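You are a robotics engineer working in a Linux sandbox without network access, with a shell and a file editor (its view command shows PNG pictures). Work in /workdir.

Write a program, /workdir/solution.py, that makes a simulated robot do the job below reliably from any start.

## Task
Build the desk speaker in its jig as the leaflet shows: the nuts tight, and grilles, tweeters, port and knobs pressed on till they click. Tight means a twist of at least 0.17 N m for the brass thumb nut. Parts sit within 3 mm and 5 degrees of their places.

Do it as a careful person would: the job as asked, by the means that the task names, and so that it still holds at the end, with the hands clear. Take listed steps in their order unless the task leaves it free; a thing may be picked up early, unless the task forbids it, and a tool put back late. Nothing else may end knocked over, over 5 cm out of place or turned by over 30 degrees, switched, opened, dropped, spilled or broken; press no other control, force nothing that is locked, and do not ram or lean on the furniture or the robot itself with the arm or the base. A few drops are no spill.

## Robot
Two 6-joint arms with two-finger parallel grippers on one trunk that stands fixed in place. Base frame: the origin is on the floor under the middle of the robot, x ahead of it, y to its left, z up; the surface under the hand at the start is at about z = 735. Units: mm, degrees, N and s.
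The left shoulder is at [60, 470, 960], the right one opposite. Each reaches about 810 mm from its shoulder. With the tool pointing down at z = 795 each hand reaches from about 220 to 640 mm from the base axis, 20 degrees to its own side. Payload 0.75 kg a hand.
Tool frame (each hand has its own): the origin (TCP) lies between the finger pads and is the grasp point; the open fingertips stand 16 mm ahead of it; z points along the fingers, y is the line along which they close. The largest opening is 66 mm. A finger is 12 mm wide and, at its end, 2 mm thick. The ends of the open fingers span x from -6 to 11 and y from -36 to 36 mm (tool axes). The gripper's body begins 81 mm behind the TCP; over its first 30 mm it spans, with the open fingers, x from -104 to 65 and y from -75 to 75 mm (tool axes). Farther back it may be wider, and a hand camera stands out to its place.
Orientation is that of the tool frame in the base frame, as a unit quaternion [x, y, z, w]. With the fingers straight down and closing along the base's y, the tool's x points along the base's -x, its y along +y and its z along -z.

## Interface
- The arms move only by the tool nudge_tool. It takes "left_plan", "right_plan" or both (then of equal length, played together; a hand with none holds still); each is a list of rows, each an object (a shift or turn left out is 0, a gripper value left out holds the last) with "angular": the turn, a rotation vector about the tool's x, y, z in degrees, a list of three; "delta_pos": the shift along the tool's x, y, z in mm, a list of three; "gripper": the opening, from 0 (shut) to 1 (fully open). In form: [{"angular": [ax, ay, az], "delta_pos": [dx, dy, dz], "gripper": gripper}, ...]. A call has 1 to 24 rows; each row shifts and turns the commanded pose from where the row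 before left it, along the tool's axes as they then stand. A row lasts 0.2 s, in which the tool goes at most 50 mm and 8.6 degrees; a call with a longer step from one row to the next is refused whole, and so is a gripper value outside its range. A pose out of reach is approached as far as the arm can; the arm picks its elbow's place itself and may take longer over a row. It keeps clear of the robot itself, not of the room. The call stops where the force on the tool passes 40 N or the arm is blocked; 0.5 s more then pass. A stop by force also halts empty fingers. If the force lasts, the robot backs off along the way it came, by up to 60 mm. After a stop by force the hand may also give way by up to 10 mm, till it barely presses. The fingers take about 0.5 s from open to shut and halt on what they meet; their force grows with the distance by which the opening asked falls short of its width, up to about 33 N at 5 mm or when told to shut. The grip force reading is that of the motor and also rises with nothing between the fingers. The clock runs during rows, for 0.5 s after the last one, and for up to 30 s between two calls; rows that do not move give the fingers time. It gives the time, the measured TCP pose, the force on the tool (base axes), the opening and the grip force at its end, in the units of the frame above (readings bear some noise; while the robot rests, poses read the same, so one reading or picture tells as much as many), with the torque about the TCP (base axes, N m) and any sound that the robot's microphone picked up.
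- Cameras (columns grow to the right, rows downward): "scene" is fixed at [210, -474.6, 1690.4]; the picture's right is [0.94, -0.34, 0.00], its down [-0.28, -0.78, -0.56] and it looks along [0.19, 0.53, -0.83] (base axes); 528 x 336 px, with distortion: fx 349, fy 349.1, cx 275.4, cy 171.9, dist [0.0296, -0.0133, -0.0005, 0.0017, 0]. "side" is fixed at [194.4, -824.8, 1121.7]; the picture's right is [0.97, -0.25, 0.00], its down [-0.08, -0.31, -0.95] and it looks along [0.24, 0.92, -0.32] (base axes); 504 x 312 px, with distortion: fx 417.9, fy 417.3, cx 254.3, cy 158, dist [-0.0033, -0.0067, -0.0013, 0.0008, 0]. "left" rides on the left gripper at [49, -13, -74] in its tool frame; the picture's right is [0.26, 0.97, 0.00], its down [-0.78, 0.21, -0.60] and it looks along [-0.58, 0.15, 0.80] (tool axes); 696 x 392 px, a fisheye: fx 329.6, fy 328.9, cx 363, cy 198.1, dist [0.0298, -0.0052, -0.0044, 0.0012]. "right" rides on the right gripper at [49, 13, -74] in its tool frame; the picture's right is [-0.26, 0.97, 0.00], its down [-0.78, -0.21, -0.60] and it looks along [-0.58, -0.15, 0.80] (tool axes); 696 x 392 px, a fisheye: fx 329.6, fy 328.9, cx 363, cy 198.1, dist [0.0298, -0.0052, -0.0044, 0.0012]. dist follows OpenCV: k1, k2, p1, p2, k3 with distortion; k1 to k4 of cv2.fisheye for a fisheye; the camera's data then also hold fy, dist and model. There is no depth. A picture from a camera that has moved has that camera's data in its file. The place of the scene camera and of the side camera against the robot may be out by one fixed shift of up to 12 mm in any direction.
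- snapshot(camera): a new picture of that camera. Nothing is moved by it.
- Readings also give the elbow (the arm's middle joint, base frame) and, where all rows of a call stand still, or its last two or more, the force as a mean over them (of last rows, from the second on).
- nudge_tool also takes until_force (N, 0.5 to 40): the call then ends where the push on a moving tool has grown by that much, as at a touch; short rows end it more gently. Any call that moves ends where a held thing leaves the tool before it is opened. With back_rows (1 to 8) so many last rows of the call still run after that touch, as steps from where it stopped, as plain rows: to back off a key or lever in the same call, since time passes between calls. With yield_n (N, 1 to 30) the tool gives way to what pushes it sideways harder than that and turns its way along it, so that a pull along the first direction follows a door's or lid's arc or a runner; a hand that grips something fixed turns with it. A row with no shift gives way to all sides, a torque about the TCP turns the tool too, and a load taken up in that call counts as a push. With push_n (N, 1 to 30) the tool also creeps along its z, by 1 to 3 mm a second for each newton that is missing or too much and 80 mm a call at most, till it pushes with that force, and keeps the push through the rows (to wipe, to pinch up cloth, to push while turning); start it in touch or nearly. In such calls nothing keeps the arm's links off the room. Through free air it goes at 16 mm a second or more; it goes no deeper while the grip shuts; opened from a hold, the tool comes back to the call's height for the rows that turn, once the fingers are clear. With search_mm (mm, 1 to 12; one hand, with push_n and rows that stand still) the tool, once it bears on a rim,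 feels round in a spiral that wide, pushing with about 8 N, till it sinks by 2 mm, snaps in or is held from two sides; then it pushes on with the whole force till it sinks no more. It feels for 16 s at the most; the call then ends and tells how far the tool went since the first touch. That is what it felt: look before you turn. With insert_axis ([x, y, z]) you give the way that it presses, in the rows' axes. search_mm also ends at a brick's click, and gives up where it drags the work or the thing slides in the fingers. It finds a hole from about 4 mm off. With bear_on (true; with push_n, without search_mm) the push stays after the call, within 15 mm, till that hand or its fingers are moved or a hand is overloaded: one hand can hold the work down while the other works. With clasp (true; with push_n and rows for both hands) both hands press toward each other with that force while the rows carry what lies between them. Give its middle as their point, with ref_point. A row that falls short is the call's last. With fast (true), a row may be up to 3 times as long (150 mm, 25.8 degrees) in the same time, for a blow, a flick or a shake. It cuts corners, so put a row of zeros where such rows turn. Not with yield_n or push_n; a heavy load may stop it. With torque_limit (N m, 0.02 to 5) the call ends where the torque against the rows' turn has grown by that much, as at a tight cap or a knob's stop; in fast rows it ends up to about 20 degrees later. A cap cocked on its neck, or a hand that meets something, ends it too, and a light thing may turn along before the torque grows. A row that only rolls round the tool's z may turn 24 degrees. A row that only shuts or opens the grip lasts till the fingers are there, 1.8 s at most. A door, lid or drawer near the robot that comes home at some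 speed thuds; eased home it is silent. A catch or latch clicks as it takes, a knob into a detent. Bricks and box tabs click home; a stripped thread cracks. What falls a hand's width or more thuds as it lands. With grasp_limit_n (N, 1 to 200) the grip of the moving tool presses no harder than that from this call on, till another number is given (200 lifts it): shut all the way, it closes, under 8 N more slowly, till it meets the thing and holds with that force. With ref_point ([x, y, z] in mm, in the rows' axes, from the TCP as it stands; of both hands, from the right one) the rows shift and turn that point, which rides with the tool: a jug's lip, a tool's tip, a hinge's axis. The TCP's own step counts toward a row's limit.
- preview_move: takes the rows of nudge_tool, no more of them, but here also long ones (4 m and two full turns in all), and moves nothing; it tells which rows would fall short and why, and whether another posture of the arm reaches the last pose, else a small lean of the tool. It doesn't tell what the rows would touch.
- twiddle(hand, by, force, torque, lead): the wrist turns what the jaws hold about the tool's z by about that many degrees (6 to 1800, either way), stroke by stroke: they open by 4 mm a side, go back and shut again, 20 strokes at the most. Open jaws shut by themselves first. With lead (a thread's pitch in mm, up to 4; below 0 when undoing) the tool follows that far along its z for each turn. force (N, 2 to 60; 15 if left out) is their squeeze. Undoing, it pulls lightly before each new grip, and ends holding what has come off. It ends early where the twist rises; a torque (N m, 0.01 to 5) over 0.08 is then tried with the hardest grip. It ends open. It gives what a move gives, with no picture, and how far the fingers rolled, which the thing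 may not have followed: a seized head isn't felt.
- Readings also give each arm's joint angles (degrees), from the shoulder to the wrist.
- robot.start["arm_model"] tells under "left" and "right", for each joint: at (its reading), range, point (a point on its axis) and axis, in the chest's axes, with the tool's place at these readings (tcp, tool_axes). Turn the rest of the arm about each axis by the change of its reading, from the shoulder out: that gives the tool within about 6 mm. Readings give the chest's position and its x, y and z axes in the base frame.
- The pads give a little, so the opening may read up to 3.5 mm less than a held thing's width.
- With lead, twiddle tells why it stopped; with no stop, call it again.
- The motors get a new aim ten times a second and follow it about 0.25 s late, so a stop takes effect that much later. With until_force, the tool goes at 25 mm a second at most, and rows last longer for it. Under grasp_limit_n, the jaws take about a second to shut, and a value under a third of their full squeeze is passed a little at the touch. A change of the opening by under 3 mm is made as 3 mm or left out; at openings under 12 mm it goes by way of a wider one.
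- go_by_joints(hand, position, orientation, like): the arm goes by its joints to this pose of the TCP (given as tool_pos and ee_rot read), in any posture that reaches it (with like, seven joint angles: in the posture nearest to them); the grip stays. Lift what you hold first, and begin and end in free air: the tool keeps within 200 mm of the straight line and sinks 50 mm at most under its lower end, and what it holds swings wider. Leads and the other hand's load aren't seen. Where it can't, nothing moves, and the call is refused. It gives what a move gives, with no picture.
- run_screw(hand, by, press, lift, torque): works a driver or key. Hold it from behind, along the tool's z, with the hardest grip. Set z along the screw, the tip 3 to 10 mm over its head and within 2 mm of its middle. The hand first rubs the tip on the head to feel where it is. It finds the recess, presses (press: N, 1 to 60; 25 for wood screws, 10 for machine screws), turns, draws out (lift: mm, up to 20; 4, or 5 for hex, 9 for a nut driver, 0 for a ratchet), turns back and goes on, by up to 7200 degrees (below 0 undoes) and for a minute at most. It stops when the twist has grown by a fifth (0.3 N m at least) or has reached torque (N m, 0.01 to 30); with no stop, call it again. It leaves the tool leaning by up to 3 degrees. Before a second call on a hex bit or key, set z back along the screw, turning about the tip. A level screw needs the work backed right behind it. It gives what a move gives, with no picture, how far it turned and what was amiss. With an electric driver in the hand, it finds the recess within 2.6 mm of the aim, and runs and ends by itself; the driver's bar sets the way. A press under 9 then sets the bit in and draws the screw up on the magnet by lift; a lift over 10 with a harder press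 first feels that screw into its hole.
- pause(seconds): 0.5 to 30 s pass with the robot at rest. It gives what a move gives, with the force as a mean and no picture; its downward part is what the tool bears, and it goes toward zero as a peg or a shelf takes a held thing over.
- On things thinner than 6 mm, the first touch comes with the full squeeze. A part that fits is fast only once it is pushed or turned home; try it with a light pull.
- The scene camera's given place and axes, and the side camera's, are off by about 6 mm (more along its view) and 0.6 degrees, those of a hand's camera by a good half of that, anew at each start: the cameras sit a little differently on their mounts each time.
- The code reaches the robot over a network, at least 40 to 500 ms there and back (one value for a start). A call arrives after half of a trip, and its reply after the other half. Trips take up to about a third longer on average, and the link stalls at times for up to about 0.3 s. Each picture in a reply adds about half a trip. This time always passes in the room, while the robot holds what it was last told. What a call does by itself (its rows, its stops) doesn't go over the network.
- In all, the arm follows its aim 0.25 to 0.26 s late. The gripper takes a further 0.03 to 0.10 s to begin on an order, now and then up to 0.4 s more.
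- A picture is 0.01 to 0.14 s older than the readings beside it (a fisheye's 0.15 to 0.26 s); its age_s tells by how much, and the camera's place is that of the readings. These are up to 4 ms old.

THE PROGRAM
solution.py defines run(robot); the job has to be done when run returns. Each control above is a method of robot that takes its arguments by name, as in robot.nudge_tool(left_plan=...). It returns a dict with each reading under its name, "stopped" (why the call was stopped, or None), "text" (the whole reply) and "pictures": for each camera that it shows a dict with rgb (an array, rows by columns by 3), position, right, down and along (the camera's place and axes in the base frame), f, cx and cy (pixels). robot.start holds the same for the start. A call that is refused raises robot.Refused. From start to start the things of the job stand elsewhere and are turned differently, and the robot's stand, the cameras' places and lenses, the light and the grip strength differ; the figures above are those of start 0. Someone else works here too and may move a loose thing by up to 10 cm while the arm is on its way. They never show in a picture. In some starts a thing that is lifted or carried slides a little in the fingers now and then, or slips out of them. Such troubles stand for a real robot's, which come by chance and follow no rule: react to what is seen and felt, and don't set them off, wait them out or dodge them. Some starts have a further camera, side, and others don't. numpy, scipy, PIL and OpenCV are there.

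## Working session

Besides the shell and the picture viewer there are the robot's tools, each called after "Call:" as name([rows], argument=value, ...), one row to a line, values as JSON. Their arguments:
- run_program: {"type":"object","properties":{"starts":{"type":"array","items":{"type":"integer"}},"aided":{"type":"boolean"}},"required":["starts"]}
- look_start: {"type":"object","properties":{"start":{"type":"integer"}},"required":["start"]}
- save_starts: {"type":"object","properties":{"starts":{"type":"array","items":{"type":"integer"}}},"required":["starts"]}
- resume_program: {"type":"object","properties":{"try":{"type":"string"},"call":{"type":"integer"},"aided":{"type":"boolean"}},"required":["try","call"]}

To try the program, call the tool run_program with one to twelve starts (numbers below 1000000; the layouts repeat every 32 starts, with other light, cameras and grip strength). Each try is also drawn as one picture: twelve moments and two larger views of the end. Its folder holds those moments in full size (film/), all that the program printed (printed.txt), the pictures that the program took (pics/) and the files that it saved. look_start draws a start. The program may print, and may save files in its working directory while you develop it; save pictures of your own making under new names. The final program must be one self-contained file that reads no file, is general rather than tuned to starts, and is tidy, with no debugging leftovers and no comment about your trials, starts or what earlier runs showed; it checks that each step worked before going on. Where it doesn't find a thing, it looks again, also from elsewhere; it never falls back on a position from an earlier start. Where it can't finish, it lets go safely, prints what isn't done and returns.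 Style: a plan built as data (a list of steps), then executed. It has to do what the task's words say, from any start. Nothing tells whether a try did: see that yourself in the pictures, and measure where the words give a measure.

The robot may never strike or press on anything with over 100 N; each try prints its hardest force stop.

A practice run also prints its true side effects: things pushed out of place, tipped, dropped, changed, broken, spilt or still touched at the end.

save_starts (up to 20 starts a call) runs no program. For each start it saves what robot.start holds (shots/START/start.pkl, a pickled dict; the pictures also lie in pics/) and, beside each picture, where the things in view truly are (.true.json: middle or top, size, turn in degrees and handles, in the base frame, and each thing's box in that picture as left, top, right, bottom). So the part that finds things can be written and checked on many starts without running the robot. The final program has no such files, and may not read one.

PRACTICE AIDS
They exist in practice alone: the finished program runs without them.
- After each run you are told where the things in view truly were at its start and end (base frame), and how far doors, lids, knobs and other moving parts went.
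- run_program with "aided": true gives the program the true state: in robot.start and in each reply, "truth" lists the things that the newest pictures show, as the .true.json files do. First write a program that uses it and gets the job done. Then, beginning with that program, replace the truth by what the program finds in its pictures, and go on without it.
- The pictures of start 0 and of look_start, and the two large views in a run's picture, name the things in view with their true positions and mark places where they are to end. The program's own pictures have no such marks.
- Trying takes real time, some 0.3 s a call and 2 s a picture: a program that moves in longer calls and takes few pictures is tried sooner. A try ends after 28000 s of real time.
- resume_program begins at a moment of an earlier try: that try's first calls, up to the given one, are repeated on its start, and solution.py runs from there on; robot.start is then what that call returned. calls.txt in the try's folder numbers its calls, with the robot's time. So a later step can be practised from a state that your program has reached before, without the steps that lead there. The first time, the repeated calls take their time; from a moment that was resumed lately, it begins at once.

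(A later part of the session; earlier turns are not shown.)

```bash
cd /workdir; cat src/g_arms.py; cat src/j_move.py
```

```text
# ---------------------------------------------------------------------------------------------
# Moving the soft arms
# ---------------------------------------------------------------------------------------------

JOINT_STIFFNESS = np.array([0.75, 4.6, 4.0, 0.18, 0.7, 0.18])  # N m a degree
TRAVEL, GENTLE, CREEP = 32.0, 12.0, 3.5  # millimetres a row
TURN_SPEED = 6.5  # degrees a row
MOST_ROLL, LEAST_BEND, MOST_SPIN = 125.0, 22.0, 165.0  # of the wrist's three joints
MOST_ROWS = 24
NO_FORCE = np.zeros(3)


class Trouble(Exception):
    """Something did not go as planned."""


class Lost(Trouble):
    """A part is not where it was thought to be."""


def joint_lag(side, q, heading):
    """How far each joint's command has to lead it while it moves in its heading."""
    weight = weight_torques(side, q)
    sag = np.array([0, -0.14, 0, 0, 0, 0]) - weight * (0, 0.126, 0.125, 0.3, 0.2, 0)
    return sag + heading * np.array([0.15, 0.18 + 0.083 * weight[1], 0.36, 0.15, 0.17, 0.14])


def lead_for(side, q, force, point):
    """How far each joint's command has to lead it for a point of the hand to press with that force."""
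    J = jacobian(side, q, apply(chain(side, q)[2], point))
    return np.degrees(J[:3].T @ force) / 1000 / JOINT_STIFFNESS


def yaw_and_tilt(T):
    R = T[:3, :3] @ FINGERS_DOWN
    return yaw_of(R), rotvec(rot_z(-yaw_of(R)) @ R)


def within_reach(side, T, longest):
    """The pose, drawn level toward the shoulder till the arm reaches it."""
    w = wrist_of(T) - SHOULDER[side]
    excess = np.hypot(w[0], w[1]) - np.sqrt(max(longest ** 2 - w[2] ** 2, 1))
    return shifted(T, -max(excess, 0) * unit(w * (1, 1, 0)))


def strain(side, path):
    """By how many degrees a path takes the wrist nearer to its limits than it is at the ends."""
    roll, bend, spin = np.array([joints_of(side, path(s))[3:] for s in np.linspace(0, 1, 17)]).T
    excess = np.array([np.abs(roll) - MOST_ROLL, LEAST_BEND - bend, np.abs(np.unwrap(spin, period=360)) - MOST_SPIN])
    return np.maximum(excess.max(1) - np.maximum(excess[:, [0, -1]].max(1), 0), 0).sum() + 360 * (excess[2, -1] > 20)


def straight(side, A, B, longest):
    """The path from A to B. The hand turns the way round that its wrist allows, if need be pointing down meanwhile."""
    (yaw_a, tilt_a), (yaw_b, tilt_b) = yaw_and_tilt(A), yaw_and_tilt(B)

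    def path(turn, righting):
        def at(s):
            tilt = (tilt_a + s * (tilt_b - tilt_a)) * (1 - righting * np.sin(np.pi * s))
            R = rot_z(yaw_a + s * turn) @ rot(tilt) @ FINGERS_DOWN
            return within_reach(side, pose(A[:3, 3] + s * (B[:3, 3] - A[:3, 3]), R), longest)
        return at

    short = wrap(yaw_b - yaw_a)
    paths = [path(turn, righting) for turn in (short, short - np.copysign(360, short)) for righting in (0, 0.5, 1)]
    return paths[0] if strain(side, paths[0]) < 1 else min(paths, key=lambda at: round(strain(side, at)))


def paced(path, speed, turn_speed=TURN_SPEED):
    """Poses along a path, one for each row, in runs that start and end softly."""
    marks = np.linspace(0, 1, 21)
    poses = [path(s) for s in marks]
    steps = [twist_between(A, B, A[:3, 3]) for A, B in zip(poses, poses[1:])]
    effort = np.cumsum([0] + [max(np.linalg.norm(step[:3]) / speed, np.linalg.norm(step[3:]) / turn_speed, 1e-6)
                              for step in steps])
    runs = int(np.ceil(effort[-1] / 18))
    count = int(np.ceil(effort[-1] / runs + 1.6))
    ramp = np.minimum(np.arange(count), np.arange(count)[::-1]) + 1
    share = np.cumsum(np.minimum(ramp / 3, 1))
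    return [[path(s) for s in np.interp((run + share / share[-1]) / runs * effort[-1], effort, marks)]
            for run in range(runs)]


class Motion:
    """The rows of one hand's move. Each joint's command leads it by its friction, its sag and the force to be borne."""

    def __init__(self, arms, side, fast=False):
        self.arms, self.side, self.fast, self.rows = arms, side, fast, []
        self.aim, self.reached, self.heading = arms.aim[side], arms.joints(side), np.zeros(6)

    def to(self, T, force=NO_FORCE, point=TIP):
        """Takes the tool to a true pose, where a point of the hand presses with a force."""
        side, (weight, middle) = self.side, self.arms.load[self.side]
        q = self.arms.calibration.joints(side, T)
        push = lead_for(side, q, force, point)
        moving = np.abs(q - self.reached) > 0.025
        self.heading = np.where(moving, np.sign(q - self.reached), np.where(np.abs(push) > 0.4, np.sign(push), self.heading))
        self.reached = np.where(moving, q, self.reached)
        goal = chain(side, q + joint_lag(side, q, self.heading) + lead_for(side, q, weight * UP, middle) + push)[2]
        step = twist_between(self.aim, goal, self.aim[:3, 3])
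        count = int(max(np.linalg.norm(step[:3]) / 49, np.linalg.norm(step[3:]) / 8.5) / (3 if self.fast else 1)) + 1
        for left in range(count, 0, -1):
            step = inv(self.aim) @ goal
            shift, turn = np.round(step[:3, 3] / left, 1), np.round(rotvec(step[:3, :3]) / left, 2)
            self.rows.append({"delta_pos": shift.tolist(), "angular": turn.tolist()})
            self.aim = self.aim @ pose(shift, rot(turn))
        return self

    def through(self, poses, force=NO_FORCE, point=TIP):
        for T in poses:
            self.to(T, force, point)
        return self

    def grip(self, opening, wait=True):
        """Sets the opening, in a row of its own or along with the first one."""
        if wait:
            self.rows.append({})
        self.rows[-1 if wait else 0]["gripper"] = float(np.clip(opening / FULL_OPENING, 0, 1))
        return self

    def rest(self, count):
        self.rows += [{} for _ in range(count)]
        return self


class Arms:
    """Keeps the arms' readings and commands, and takes the hands to true poses."""

    def __init__(self, robot):
        self.robot, self.reply = robot, robot.start
        self.calibration = Calibration()
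        self.given = {side: inv(self.reading(side)) @ picture_pose(robot.start["pictures"][side]) for side in SIDES}
        self.aim = {side: self.reading(side) for side in SIDES}
        self.anchored = dict.fromkeys(SIDES, False)
        self.load = dict.fromkeys(SIDES, (0.0, TIP))
        self.gripped = dict.fromkeys(SIDES)
        self.snaps = 0

    def reading(self, side):
        return pose(self.reply[side + "_tool_pos"], Rotation.from_quat(self.reply[side + "_ee_rot"]).as_matrix())

    def joints(self, side):
        return blended_joints(side, self.reply[side + "_joint angles"], self.reading(side))

    def tool(self, side):
        return self.calibration.tool(side, self.joints(side))

    def width(self, side):
        return float(self.reply[side + "_width"])

    def twist(self, side):
        """The clockwise torque about the upright that the last joint is bearing."""
        along = self.reading(side)[:3, 2]
        return float(np.dot(self.reply[side + "_torque"], along) / along[2])

    def call(self, control, **arguments):
        try:
            self.reply = getattr(self.robot, control)(**arguments)
        except self.robot.Refused as refusal:
            raise Trouble(f"{control} was refused: {refusal}") from refusal
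        self.snaps += "snap" in self.reply["text"] or "click" in self.reply["text"]

    def anchor(self, side):
        """Puts the command at a known pose after a stop has moved it. The hand has to be in free air."""
        if self.anchored[side] and self.joints(side)[4] > 0:
            return
        q = joints_of(side, self.reading(side))
        T = chain(side, q + joint_lag(side, q, np.zeros(6)))[2]
        position, orientation = T[:3, 3].round(1), Rotation.from_matrix(T[:3, :3]).as_quat().round(3)
        with suppress(Trouble):
            self.call("go_by_joints", hand=side, position=position.tolist(), orientation=orientation.tolist(),
                      like=np.insert(q * JOINT_SIGNS[side], 2, 0).round(1).tolist())
            self.aim[side], self.anchored[side] = pose(position, Rotation.from_quat(orientation).as_matrix()), True

    def play(self, *motions, **options):
        """Runs the hands' motions together. Tells whether all rows ran."""
        length = max(len(motion.rows) for motion in motions)
        if any(motion.fast for motion in motions):
            options["fast"] = True
        for motion in motions:
            self.aim[motion.side] = motion.rest(length - len(motion.rows)).aim
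        for first in range(0, length, MOST_ROWS):
            self.call("nudge_tool", **options, **{
                motion.side + "_plan": motion.rows[first:first + MOST_ROWS] for motion in motions})
            stopped = self.reply["stopped"] or "out of reach" in self.reply["text"]
            for side in (motion.side for motion in motions):
                if stopped:
                    self.aim[side], self.anchored[side] = self.reading(side), False
                if self.gripped[side] and (self.width(side) < 0.6 * self.gripped[side]
                                           or "left the tool" in self.reply["text"]):
                    self.unload(side)
                    raise Lost("it slipped out of the fingers")
            if stopped:
                return False
        return True

    def unload(self, side):
        self.load[side], self.gripped[side] = (0.0, TIP), None

    def path(self, side, A, B):
        return straight(side, A, B, self.calibration.longest(side))

    def follow(self, side, path, speed, opening=None, rest=0, force=NO_FORCE, point=TIP):
        runs = paced(path, speed)
        for run in runs:
            motion = Motion(self, side).through(run, force, point).rest(rest if run is runs[-1] else 0)
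            if not self.play(motion if opening is None else motion.grip(opening, wait=False)):
                return False
        return True

    def go(self, side, T, speed=TRAVEL, **options):
        """Moves a hand straight to a true pose. Tells whether nothing stopped it."""
        return self.follow(side, self.path(side, self.tool(side), T), speed, **options)

    def go_both(self, goals, rest=0):
        self.play(*[Motion(self, side).through(sum(paced(self.path(side, self.tool(side), goal), TRAVEL), [])).rest(rest)
                    for side, goal in goals.items()])

    def rise(self, side, height, speed=GENTLE, **options):
        return self.go(side, lifted(self.tool(side), height), speed, **options)

    def press(self, side, forces, point, slide=np.zeros(3)):
        """Bears down at a point of the hand, harder by stages till something snaps. Tells whether it did.

        slide: how far the hand is moved along during a stage."""
        snaps, last = self.snaps, 2.0
        for force in forces:
            here, motion = self.tool(side), Motion(self, side)
            for share in np.linspace(0, 1, int((force - last) / 2.5 + np.linalg.norm(slide) / 2) + 2)[1:]:
                motion.to(shifted(here, share * slide), -(last + share * (force - last)) * UP, point)
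            ran, last = self.play(motion.rest(2)), force
            trace("press", force, twist_between(here, self.tool(side), apply(here, point)), self.reply[side + "_force"])
            if self.snaps > snaps or not ran:
                break
        if ran:
            here, motion = self.tool(side), Motion(self, side)
            for force in np.linspace(last, 0, int(last / 5) + 2)[1:]:
                motion.to(here, -force * UP, point)
            self.play(motion.rest(1))
        return self.snaps > snaps

    def snapshot(self, side):
        """A picture of a hand's camera. The hand has to be at rest."""
        try:
            return self.robot.snapshot(camera=side)["pictures"][side]
        except self.robot.Refused as refusal:
            raise Trouble(f"no picture: {refusal}") from refusal

    def look(self, side, picture=None):
        return HandView(self.calibration, side, picture or self.snapshot(side), self.given[side], self.width(side))


class HandView(View):
    """A picture with the joint readings that it was taken at, and with the fingers masked."""

    def __init__(self, calibration, side, picture, given, width):
        self.side, self.q = side, joints_of(side, picture_pose(picture) @ inv(given))
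        super().__init__(picture, calibration.camera(side, self.q))
        self.tool = calibration.tool(side, self.q)
        for corners in finger_pieces(width):
            self.hide(apply(self.tool, corners))
        self.gains = white_balance(self)

    def recalibrate(self, calibration):
        self.T, self.tool = calibration.camera(self.side, self.q), calibration.tool(self.side, self.q)

# ---------------------------------------------------------------------------------------------
# Getting about, and looking
# ---------------------------------------------------------------------------------------------

LOOK_BACK = 58.0
# How a part may sit otherwise in the grip, as it was taken and after a slide: twists in tool axes if crisp, else in its own.
CRISP_LEEWAYS = [1.2, 0.5, 1.2, 0.8, 1.0, 0.8], [4.0, 0.8, 5.0, 2.0, 9.0, 2.0]
ROUND_LEEWAYS = [1.2, 0.5, 1.2, 0.4, 0.5, 0.4], [4.0, 0.8, 5.0, 0.5, 0.8, 0.5]
VAGUE_LEEWAYS = [3.0, 0.5, 0.6, 0.4, 1.0, 0.4], [4.0, 0.6, 2.5, 0.4, 9.0, 0.4]
SHIFTS = [(0, 0, 0, 0, 0, 0), (0, 0, 4, 0, 0, 0), (4, 0, 0, 0, 0, 0), (-4, 0, 0, 0, 0, 0)]
PIVOTS = [(0, 0, 0, 0, 7, 0), (0, 0, 0, 0, -7, 0)]
SWING_LEEWAY = [0.6, 0.4, 0.6, 0.4, 8.0, 0.4]
# How a part may sit otherwise in its seat, as twists in the base's axes.
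SEAT_LEEWAYS = {DIVIDER: [1, 0.5, 6, 0.4, 3, 0.4], PAD: [3, 3, 0.7, 0.3, 0.3, 3]}


def covariance(T, leeway):
    """A leeway that is given in a pose's axes, as a covariance in the base's."""
    axes = np.kron(np.eye(2), T[:3, :3])
    return axes @ np.diag(np.square(leeway)) @ axes.T


def station(side, x, y, z, yaw=0.0, pitch=0.0):
    """A pose of the left hand, or its mirror image for the right one."""
    return pose((x, MIRROR[side] * y, z), pointing(MIRROR[side] * yaw, pitch))


def parking(side):
    return station(side, 330, 430, 1000)


def vantage(side, point, height, turn):
    """A pose from which a hand's camera looks down on a point of the table, clear of the robot's body."""
    bearing = np.degrees(np.arctan2(*(point[:2] - SHOULDER[side][:2])[::-1])) + turn
    x, y = point[:2] - 0.4 * height * rot_z(bearing)[:2, 0]
    return pose((max(x, TRUNK_FRONT + 100), y, TABLE + height), pointing(bearing, -5))


def overlook(part, hold):
    """A pose behind the grasp from which the whole of the part shows between the open fingers, a divider's face too."""
    kind = part.kind
    along = apply(inv(hold.G), kind.shape.rigid_edges[:, :3])[:, 0]
    back = np.clip(max(along.mean() + 10, along.max() - 22), 0, 55)
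    aside = -40 * MIRROR[hold.side] * (kind is DIVIDER)
    return part.T @ hold.G @ pose((back, aside, hold.grip.point[2] - kind.height - LOOK_BACK))


class Scout:
    """Moves the hands over the bench and keeps track of where things are."""

    def __init__(self, robot):
        self.arms = Arms(robot)
        self.calibration = self.arms.calibration
        self.bench = Bench(self.calibration)
        self.hold = None

    def travel(self, side, goal, part=None, opening=None, rest=3):
        """Takes a hand, with the part that it may hold, over everything on the way to a pose."""
        arms, relief = self.arms, self.bench.relief(part)
        other = SIDES[1 - SIDES.index(side)]
        if distance(arms.tool(other), parking(other)) > 40 and distance(goal, parking(side)) > 1:
            self.travel(other, parking(other), rest=0)
        points = hand_points(side, round(max(opening or 0, arms.width(side))))
        droop = np.zeros(len(points))
        if part:
            load = apply(inv(self.hold.G), part.kind.shape.rigid_edges[:, :3])
            points, droop = np.vstack([points, load]), np.r_[droop, 4 + 0.12 * np.linalg.norm(load - PINCH, axis=1)]
        start = arms.tool(side)
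        samples = [arms.path(side, start, goal)(s) for s in np.linspace(0, 1, 30)]
        wanting = [relief.depths(apply(T, points) - droop[:, None] * UP)[-1] + 14 for T in samples]
        level = max([T[2, 3] + more for T, more in zip(samples, wanting) if more > 0], default=0)
        if level > start[2, 3] + 2:
            arms.rise(side, level - start[2, 3], 20)
        arms.anchor(side)
        start, above = arms.tool(side), lifted(goal, max(0, level - goal[2, 3]))
        path, last = arms.path(side, start, above), level < goal[2, 3] + 2
        allowed = [relief.overreach(apply(T, points)) for T in (start, above)]

        def clear_of_stands(s):
            excess = relief.overreach(apply(path(s), points)) - np.interp(s, (0, 1), allowed)
            return shifted(path(s), np.array([-max(excess, 0), 0, 0]))

        if not (arms.follow(side, clear_of_stands, TRAVEL, opening, rest * last)
                and (last or arms.go(side, goal, 20, rest=rest))):
            raise Trouble(f"the {side} arm was stopped on its way")

    def close_in(self, side, goal, opening):
        """Takes an empty hand a short way to a pose: straight where nothing is in between."""
        arms, relief = self.arms, self.bench.relief()
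        path, points = arms.path(side, arms.tool(side), goal), hand_points(side, opening)
        depths = [relief.depths(apply(path(s), points))[1] for s in np.linspace(0, 1, 12)]
        if max(depths) > max(0, depths[-1]):
            arms.go(side, lifted(goal, (arms.tool(side) - goal)[2, 3]), GENTLE, opening=opening)
        arms.go(side, goal, GENTLE, opening=opening, rest=3)

    def look_over(self, part, hold):
        """A picture from behind a grasp."""
        T = overlook(part, hold)
        depth = self.bench.relief().depths(apply(T, hand_points(hold.side, FULL_OPENING)))[2]
        self.travel(hold.side, lifted(T, max(0, depth + 4)), opening=FULL_OPENING)
        return self.arms.look(hold.side)

    def look_along(self, side):
        """A picture along the cabinet from one of its ends, in which the table behind it shows too."""
        x, y = self.bench.cabinet[:2, 3] * (1, MIRROR[side])
        self.travel(side, station(side, x + 30, y + 215, 985, -80), opening=FULL_OPENING)
        return self.arms.look(side)

    def survey(self):
        """Finds the cameras' mounts, the cabinet and the kit's parts."""
        arms, bench, pictures = self.arms, self.bench, {side: [] for side in SIDES}
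        for side in SIDES:
            arms.anchor(side)
        for left, right, wanted in ((290, 290, True), (480, 100, True), (290, 290, False), (100, 480, True)):
            arms.go_both({"left": station("left", 350, left, 1035, 0, -14),
                          "right": station("right", 350, right, 1035, 0, -14)}, rest=3)
            for side in SIDES * wanted:
                pictures[side].append(arms.snapshot(side))
        for side in SIDES:
            self.calibration.mount[side] = find_mount([arms.robot.start["pictures"][side], *pictures[side]], arms.given[side])
        views = [arms.look(side, picture) for side in SIDES for picture in pictures[side]]
        if not bench.find_cabinet(views):
            raise Trouble("the cabinet is not in sight")
        views += [self.look_along(side) for side in SIDES]
        bench.calibrate(views)
        bench.find_parts(views)
        trace("calibration", self.calibration.x)
        trace("lacking", [kind.name for kind in bench.lacking()])

    def look_for(self, kind, near=None):
        """Looks for a part of a kind about a place, and then all over the bench."""
        grid = [self.bench.cabinet[:3, 3] + (x, y, 0) for x in (-150, 50) for y in range(-440, 441, 220)]
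        if near is not None:
            grid = [near, near] + sorted(grid, key=lambda point: np.linalg.norm(point - near))
        for count, point in enumerate(grid):
            side = min(SIDES, key=lambda side: np.linalg.norm(point - SHOULDER[side]))
            self.arms.rise(side, max(0, TABLE + 130 - self.arms.tool(side)[2, 3]), 20)
            self.travel(side, vantage(side, point, 170, 35 * MIRROR[side] * (count % 2)), opening=FULL_OPENING)
            view = self.arms.look(side)
            part = self.bench.find_stray(view, kind, point)
            trace("look for", kind.name, point, bool(part), part and part.T[:3, 3])
            trace_fit("stray", view, self.bench.others()[-1:] * bool(part))
            if part:
                return part
        raise Trouble(f"no {kind.name} is to be seen")

    def sight(self, view, part, radius, leeway):
        """Finds a standing part near where it was. Tells whether the picture shows it there."""
        kind, others, T = part.kind, self.bench.things(part) + self.bench.fixtures, part.T
        leeway = [leeway, leeway, 2.5, 0.5, 0.5, 0.01 if kind.round else leeway]
        fit = view.search(kind.shape, T, leeway, apply(T, kind.middle), radius, others)
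        score = quality(view, kind, fit, others) if fit.count else 0.0
        trace("sight", kind.name, fit.share, fit.count, score, twist_between(T, fit.T, T[:3, 3]))
        trace_fit("sight", view, [(kind.shape, fit.T)], others)
        if score < 0.38:
            return False
        ray = apply(fit.T, kind.level * UP) - view.eye
        higher = (fit.T - T)[2, 3]
        part.T = shifted(fit.T, ray / ray[2] * (0.6 * kind.crisp * np.clip(higher, -4, 4) - higher))
        return True

    def see_held(self, view, part):
        """Finds how the part sits in the fingers."""
        hold, kind = self.hold, part.kind
        shape = pad_shape(self.arms.width(hold.side) + 0.75) if kind is PAD else kind.shape
        T, pads = view.tool @ inv(hold.G), apply(view.tool, PINCH)
        axes = np.kron(np.eye(2), view.tool[:3, :3])
        leeways = ROUND_LEEWAYS if kind.round else CRISP_LEEWAYS if kind.crisp else VAGUE_LEEWAYS
        tight, loose = (covariance(view.tool if kind.crisp else T, leeway) for leeway in leeways)
        best = max(Fit(T, share=0.3), view.fit(shape, T, tight, pads, (), (8, 5, 3, 2)), key=lambda fit: fit.share)
        slid = max((view.fit(shape, twisted(T, axes @ twist, pads), loose, pads, (), (12, 8, 5, 3, 2), T)
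                    for twist in SHIFTS + PIVOTS * (not kind.round)), key=lambda fit: fit.share)
        trace("held", kind.name, best.share, best.count, axes.T @ twist_between(T, best.T, pads),
              slid.share, axes.T @ twist_between(T, slid.T, pads))
        best = slid if slid.share > best.share + 0.12 else best
        trace_fit("held", view, [(shape, best.T)])
        hold.G, part.T = inv(best.T) @ view.tool, best.T

    def see_swing(self, view, part, cabinet):
        """Finds how far a part that is part way into the cabinet has swung about the fingers' pads."""
        shape, others = part.kind.shape, [(self.bench.host, cabinet)]
        T, pads = view.tool @ inv(self.hold.G), apply(view.tool, PINCH)
        leeway = covariance(view.tool, SWING_LEEWAY)
        best = max((view.fit(shape, turned(T, rot(angle * view.tool[:3, 1]), pads), leeway, pads, others, (8, 5, 3, 2), T)
                    for angle in range(-12, 13, 3)), key=lambda fit: fit.share)
        trace("swing", best.share, best.count, twist_between(T, best.T, pads))
        trace_fit("swing", view, [(shape, best.T)], others)
        self.hold.G, part.T = inv(best.T) @ view.tool, best.T

    def see_host(self, view, *without):
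        """Finds the cabinet in a picture. Gives the fit, or None."""
        shape, T, others = self.bench.host, self.bench.cabinet, self.bench.others(*without)
        fit = view.search(shape, T, [3, 3, 2.5, 0.7, 0.7, 1.0], apply(view.tool, TIP), 20, others)
        trace("host", fit.share, fit.count, twist_between(T, fit.T, apply(view.tool, TIP)))
        trace_fit("host", view, [(shape, fit.T)] + [
            pair for pair in others if np.linalg.norm(pair[1][:3, 3] - apply(view.tool, TIP)) < 90], others)
        return fit if fit.share > 0.35 and fit.count > 20 else None

    def see_seated(self, view, part, seat):
        """Finds a part about a pose in the cabinet's axes. Gives that pose and the part's as they show, or None."""
        kind, believed = part.kind, self.bench.cabinet
        host = kind is not BAFFLE and self.see_host(view, part)
        cabinet = host.T if host else believed
        others = [(shape, cabinet @ inv(believed) @ T) for shape, T in self.bench.things(part)]
        T = cabinet @ seat
        middle = apply(T, kind.middle)
        leeway = np.array(SEAT_LEEWAYS.get(kind, [3, 3, 4, 3, 3, 0.01 if kind.round else 3]))
        fit = view.fit(kind.shape, T, leeway, middle, others, (8, 5, 3, 2))
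        if kind is DIVIDER:
            wedged = [view.fit(kind.shape, twisted(T, np.array([0, 0, height, 0, tilt, 0]), middle), leeway,
                               middle + height * UP, others, (12, 8, 5, 3, 2))
                      for height in range(6, 55, 6) for tilt in (0, -5, 5)]
            best = max((fit, *wedged), key=lambda fit: fit.share * fit.count * ((fit.T - T)[2, 3] > -4))
            fit = best if best.share > fit.share + 0.08 or (fit.T - T)[2, 3] < -4 else fit
        elif fit.share < 0.6:
            wider = view.search(kind.shape, T, leeway * (2, 2, 1, 1, 1, 2), middle, 30, others)
            fit = wider if wider.share > fit.share + 0.1 else fit
        score = quality(view, kind, fit, others) if fit.count else 0.0
        trace("seated", kind.name, fit.share, fit.count, score, twist_between(T, fit.T, middle))
        trace_fit("seated", view, [(kind.shape, fit.T)], others)
        if score < 0.2:
            return None
        part.T = believed @ inv(cabinet) @ fit.T
        return T, fit.T
```

```bash
cd /workdir; cat src/i_plan.py; cat tmp/ed.py; cat tmp/build.py
```

```text
# ---------------------------------------------------------------------------------------------
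# Choosing how to hold a part, and by which way it gets to its place
# ---------------------------------------------------------------------------------------------

PICK_SLACK, RELEASE_SLACK = 11.0, 6.0
RELAY_COST, HOPELESS = 5.0, 40.0
LONGEST_STROKE = 240
BACKED_OFF = pose((15, 0, -70))


class Slant:
    """A turn of a part about its lowest corner, with a shift that keeps that corner off the walls till it is so deep.

    righting: row by row, the shares of the turn and of the shift, and a swing to the side in degrees."""

    def __init__(self, corner, turn, shift, depth=0.0, righting=()):
        self.corner, self.turn, self.shift = (np.array(vector, float) for vector in (corner, turn, shift))
        self.depth, self.righting = depth, righting

    def pose(self, turn=1.0, shift=1.0, swing=0.0):
        return shifted(turned(pose(), rot_z(swing) @ rot(turn * self.turn), self.corner), shift * self.shift)


SQUARE = Slant((0, 0, 0), (0, 0, 0), (0, 0, 0))


class Step:
    """A part and its seat in the cabinet's axes.

    entry: how far over the seat it may first touch. finish: how it is fixed there.
    release: how it lies in the seat when it is let go. slant: how it is held to get one corner in first.
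    hover: where it is held for the first look, from its first touch. stop: another seat to change grip in.
    slack: how far aside of the seat it may show at the end."""

    def __init__(self, kind, seat, entry=0.0, finish="set_down", release=SQUARE, slant=SQUARE, hover=(0, 0, 9),
                 stop=None, slack=4.5):
        self.kind, self.entry, self.finish, self.slant, self.slack = kind, entry, finish, slant, slack
        self.seat, self.hover = pose(seat) if np.ndim(seat) == 1 else seat, np.array(hover, float)
        self.release = self.seat @ release.pose()
        self.stop = stop and Step(kind, stop, entry, finish, release, slant, hover)

    def approach(self, cabinet):
        return shifted(cabinet @ self.release @ self.slant.pose(), self.entry * UP + self.hover)


class Hold:
    """A hand on a part. G is the tool's pose in the part's axes; stroke is how far it can turn the part in its seat."""

    def __init__(self, side, grip, turn):
        self.side, self.grip, self.pitch, self.stroke = side, grip, turn[1], 0
        self.G = self.planned = grip.tool(*turn)
        self.cost = grip.cost + 0.05 * max(self.pitch, -2 * self.pitch)


class Leg:
    """One carry, to a step's seat. At each end the part counts as turned within its symmetry as the hold needs."""

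    def __init__(self, cost, hold=None, step=None, first_turn=None, last_turn=None):
        self.cost, self.hold, self.step, self.first_turn, self.last_turn = cost, hold, step, first_turn, last_turn


def posture_cost(side, T, longest, lowest):
    """What it counts against a pose that the arm is near its limits there."""
    spare = longest - stretch(side, T)
    if spare < 2:
        return np.inf
    _, lift, elbow, roll, bend, spin = joints_of(side, T)
    if lift > lowest or elbow > 165 or abs(roll) > 115 or not 24 < bend < 118 or abs(spin) > 158:
        return np.inf
    return max(0, 16 - spare) / 6 + max(0, lift - lowest + 5) / 3 + max(0, 50 - bend) / 12 + (spin / 110) ** 2


def shortlist(table):
    """The two cheapest holds for each arm and pitch, the cheapest first."""
    holds = []
    for hold in sorted(table, key=lambda hold: table[hold][0]):
        if sum((other.side, other.pitch) == (hold.side, hold.pitch) for other in holds) < 2:
            holds.append(hold)
    return holds


class Planner:
    """Its tables give, for each hold that works at a place, the cost and the part's best turn for it."""

    def __init__(self, bench, part):
        self.bench, self.part, self.kind, self.relief = bench, part, part.kind, bench.relief(part)
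        self.limits = {side: (bench.calibration.longest(side), bench.calibration.lowest(side)) for side in SIDES}
        self.turns = [upright(0, 0, 0, -yaw) for yaw in range(0, 360, self.kind.period)]
        self.holds = [Hold(side, grip, turn) for side in SIDES for grip in self.kind.grips for turn in grip.turns]

    def cost(self, hold, T, approach, slack, bound=np.inf):
        side, grasp = hold.side, T @ hold.G
        cost = posture_cost(side, approach @ hold.G, *self.limits[side]) + hold.cost
        if cost >= bound or any(np.isinf(posture_cost(side, U, *self.limits[side])) for U in (grasp, grasp @ BACKED_OFF)):
            return np.inf
        for failed in self.bench.awkward:
            twist = twist_between(failed, grasp, failed[:3, 3])
            cost += 4 * np.exp(-np.sum(np.square(twist / (60, 60, 60, 20, 20, 20))))
        return cost + self.relief.penalty(apply(grasp, hand_points(side, min(FULL_OPENING, hold.grip.width + slack))))

    def table(self, holds, T, approach, slack):
        table = {}
        for hold in holds:
            for turn in self.turns:
                bound = table.get(hold, (np.inf,))[0]
                cost = self.cost(hold, T @ turn, approach @ turn, slack, bound)
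                if cost < bound:
                    table[hold] = cost, turn
        return table

    def taking(self, holds, T):
        return self.table(holds, T, lifted(T, self.kind.height + 10), PICK_SLACK)

    def hardship(self, T):
        """The cost of the easiest way to take the part from a pose."""
        return min([HOPELESS] + [cost for cost, _ in self.taking(self.holds, T).values()])

    def giving(self, holds, step):
        cabinet = self.bench.cabinet
        if step.finish == "sweep":
            return self.sweeping(holds, [cabinet @ step.along(run, 0) for run in np.linspace(0, step.length, 20)])
        if step.finish == "screw_on":
            return self.turning(holds, cabinet @ step.release, step.approach(cabinet))
        table = self.table(holds, cabinet @ step.release, step.approach(cabinet), RELEASE_SLACK)
        if step.finish == "bed_down":
            return {hold: (cost + max(0, abs(hold.pitch) - 14), turn) for hold, (cost, turn) in table.items()}
        return table

    def sweeping(self, holds, poses):
        """A sweep costs as much as its worst pose."""
        table = self.table(holds, poses[0], lifted(poses[0], RIM), 0)
        return {hold: (max([cost] + [self.cost(hold, T, T, 0) for T in poses]), turn) for hold, (cost, turn) in table.items()}

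    def turning(self, holds, T, approach):
        """For a nut, the best turn is the one from which the hand can go on clockwise the farthest."""
        table = {}
        for hold in holds:
            costs = [self.cost(hold, T @ turn, approach @ turn, PICK_SLACK) for turn in self.turns] * 2
            spins = [joints_of(hold.side, T @ turn @ hold.G)[5] for turn in self.turns] * 2
            for first, turn in enumerate(self.turns):
                for last in range(first + 1, first + LONGEST_STROKE // self.kind.period + 1):
                    if abs(spins[last] - spins[last - 1]) > 60:
                        break
                    stroke = (last - first) * self.kind.period
                    cost = max(costs[first:last + 1]) + 500 / stroke
                    if cost < table.get(hold, (np.inf,))[0]:
                        table[hold], hold.stroke = (cost, turn), stroke
        return table

    def stops(self, step):
        """Where the part may be put down for a while: a free seat, or a free place on the table between the arms."""
        cabinet = self.bench.cabinet
        seats = [stop for stop in [step.stop]
                 if stop and all(distance(part.T, cabinet @ stop.seat) > 20 for part in self.bench.parts)]
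        if self.kind.foot > TABLE:
            return seats
        angle = np.linspace(0, 2 * np.pi, 24, False)
        disc = np.vstack([r * np.c_[np.cos(angle), np.sin(angle), 0 * angle]
                          for r in np.linspace(0, self.kind.radius, 5)])
        spots = [upright(cabinet[0, 3] - back, aside, TABLE) for aside in sorted(range(-200, 201, 20), key=abs)
                 for back in (190, 165, 140, 115)]
        chosen = []
        for T in spots:
            if all(distance(T, U) > 30 for U in chosen) and self.relief.depths(apply(T, disc))[-1] < 0:
                chosen.append(T)
        return seats + [Step(self.kind, inv(cabinet) @ T @ upright(0, 0, 0, yaw), hover=(0, 0, 14))
                        for T in chosen[:12] for yaw in range(0, self.kind.period, 30)]

    def first_leg(self, step):
        """The first carry of the best way to a step's seat, straight or by a stop where the grip is changed."""
        taking, giving = self.taking(self.holds, self.part.T), self.giving(self.holds, step)
        best = min((Leg(taking[hold][0] + giving[hold][0], hold, step, taking[hold][1], giving[hold][1])
                    for hold in taking if hold in giving), key=lambda leg: leg.cost, default=Leg(np.inf))
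        first, second = shortlist(taking), shortlist(giving)
        if first and second and best.cost > taking[first[0]][0] + giving[second[0]][0] + RELAY_COST:
            for stop in self.stops(step):
                again = self.taking(second, self.bench.cabinet @ stop.seat)
                onward = RELAY_COST + min((again[hold][0] + giving[hold][0] for hold in again), default=np.inf)
                for hold, (cost, turn) in self.giving(first, stop).items():
                    if taking[hold][0] + cost + onward < best.cost:
                        best = Leg(taking[hold][0] + cost + onward, hold, stop, taking[hold][1], turn)
        return best if best.cost < np.inf else Leg(np.inf)
def sub(f,a,b):
    f='/workdir/src/'+f+'.py'; s=open(f).read(); assert s.count(a)==1,(f,a,s.count(a)); open(f,'w').write(s.replace(a,b))
def block(f,a,b,new):
    f='/workdir/src/'+f+'.py'; s=open(f).read(); assert s.count(a)==1,(f,a,s.count(a)); i=s.index(a); j=s.index(b,i+1) if b else len(s); open(f,'w').write(s[:i]+new+s[j:])
"""build.py [final] [start:steps ...]"""
import sys,glob,pickle,re,ast
src=''.join(open(f).read() for f in sorted(glob.glob('/workdir/src/[a-z]_*.py')))
if sys.argv[1:2]==['final']:
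    lines=src.split('\n'); drop=set()
    for n in ast.walk(ast.parse(src)):
        if isinstance(n,ast.Expr) and isinstance(n.value,ast.Call) and getattr(n.value.func,'id','').startswith('trace'): drop|=set(range(n.lineno-1,n.end_lineno))
    src='\n'.join(l for i,l in enumerate(lines) if i not in drop)
else:
    steps={}
    for a in sys.argv[1:]:
        s,l,*v=a.split(':'); st=pickle.load(open(f'/workdir/shots/{s}/start.pkl','rb')) if s!='x' else {'left_tool_pos':(0,0,0)}
        steps[tuple(round(v) for v in st['left_tool_pos'])]=([int(i) for i in l.split(',') if i] if l!='all' else list(range(20)),v)
    src+=open('/workdir/tmp/devtail.py').read()+f'\n\n_STEPS = {steps}\n'
compile(src,'solution.py','exec'); open('/workdir/solution.py','w').write(src)
```

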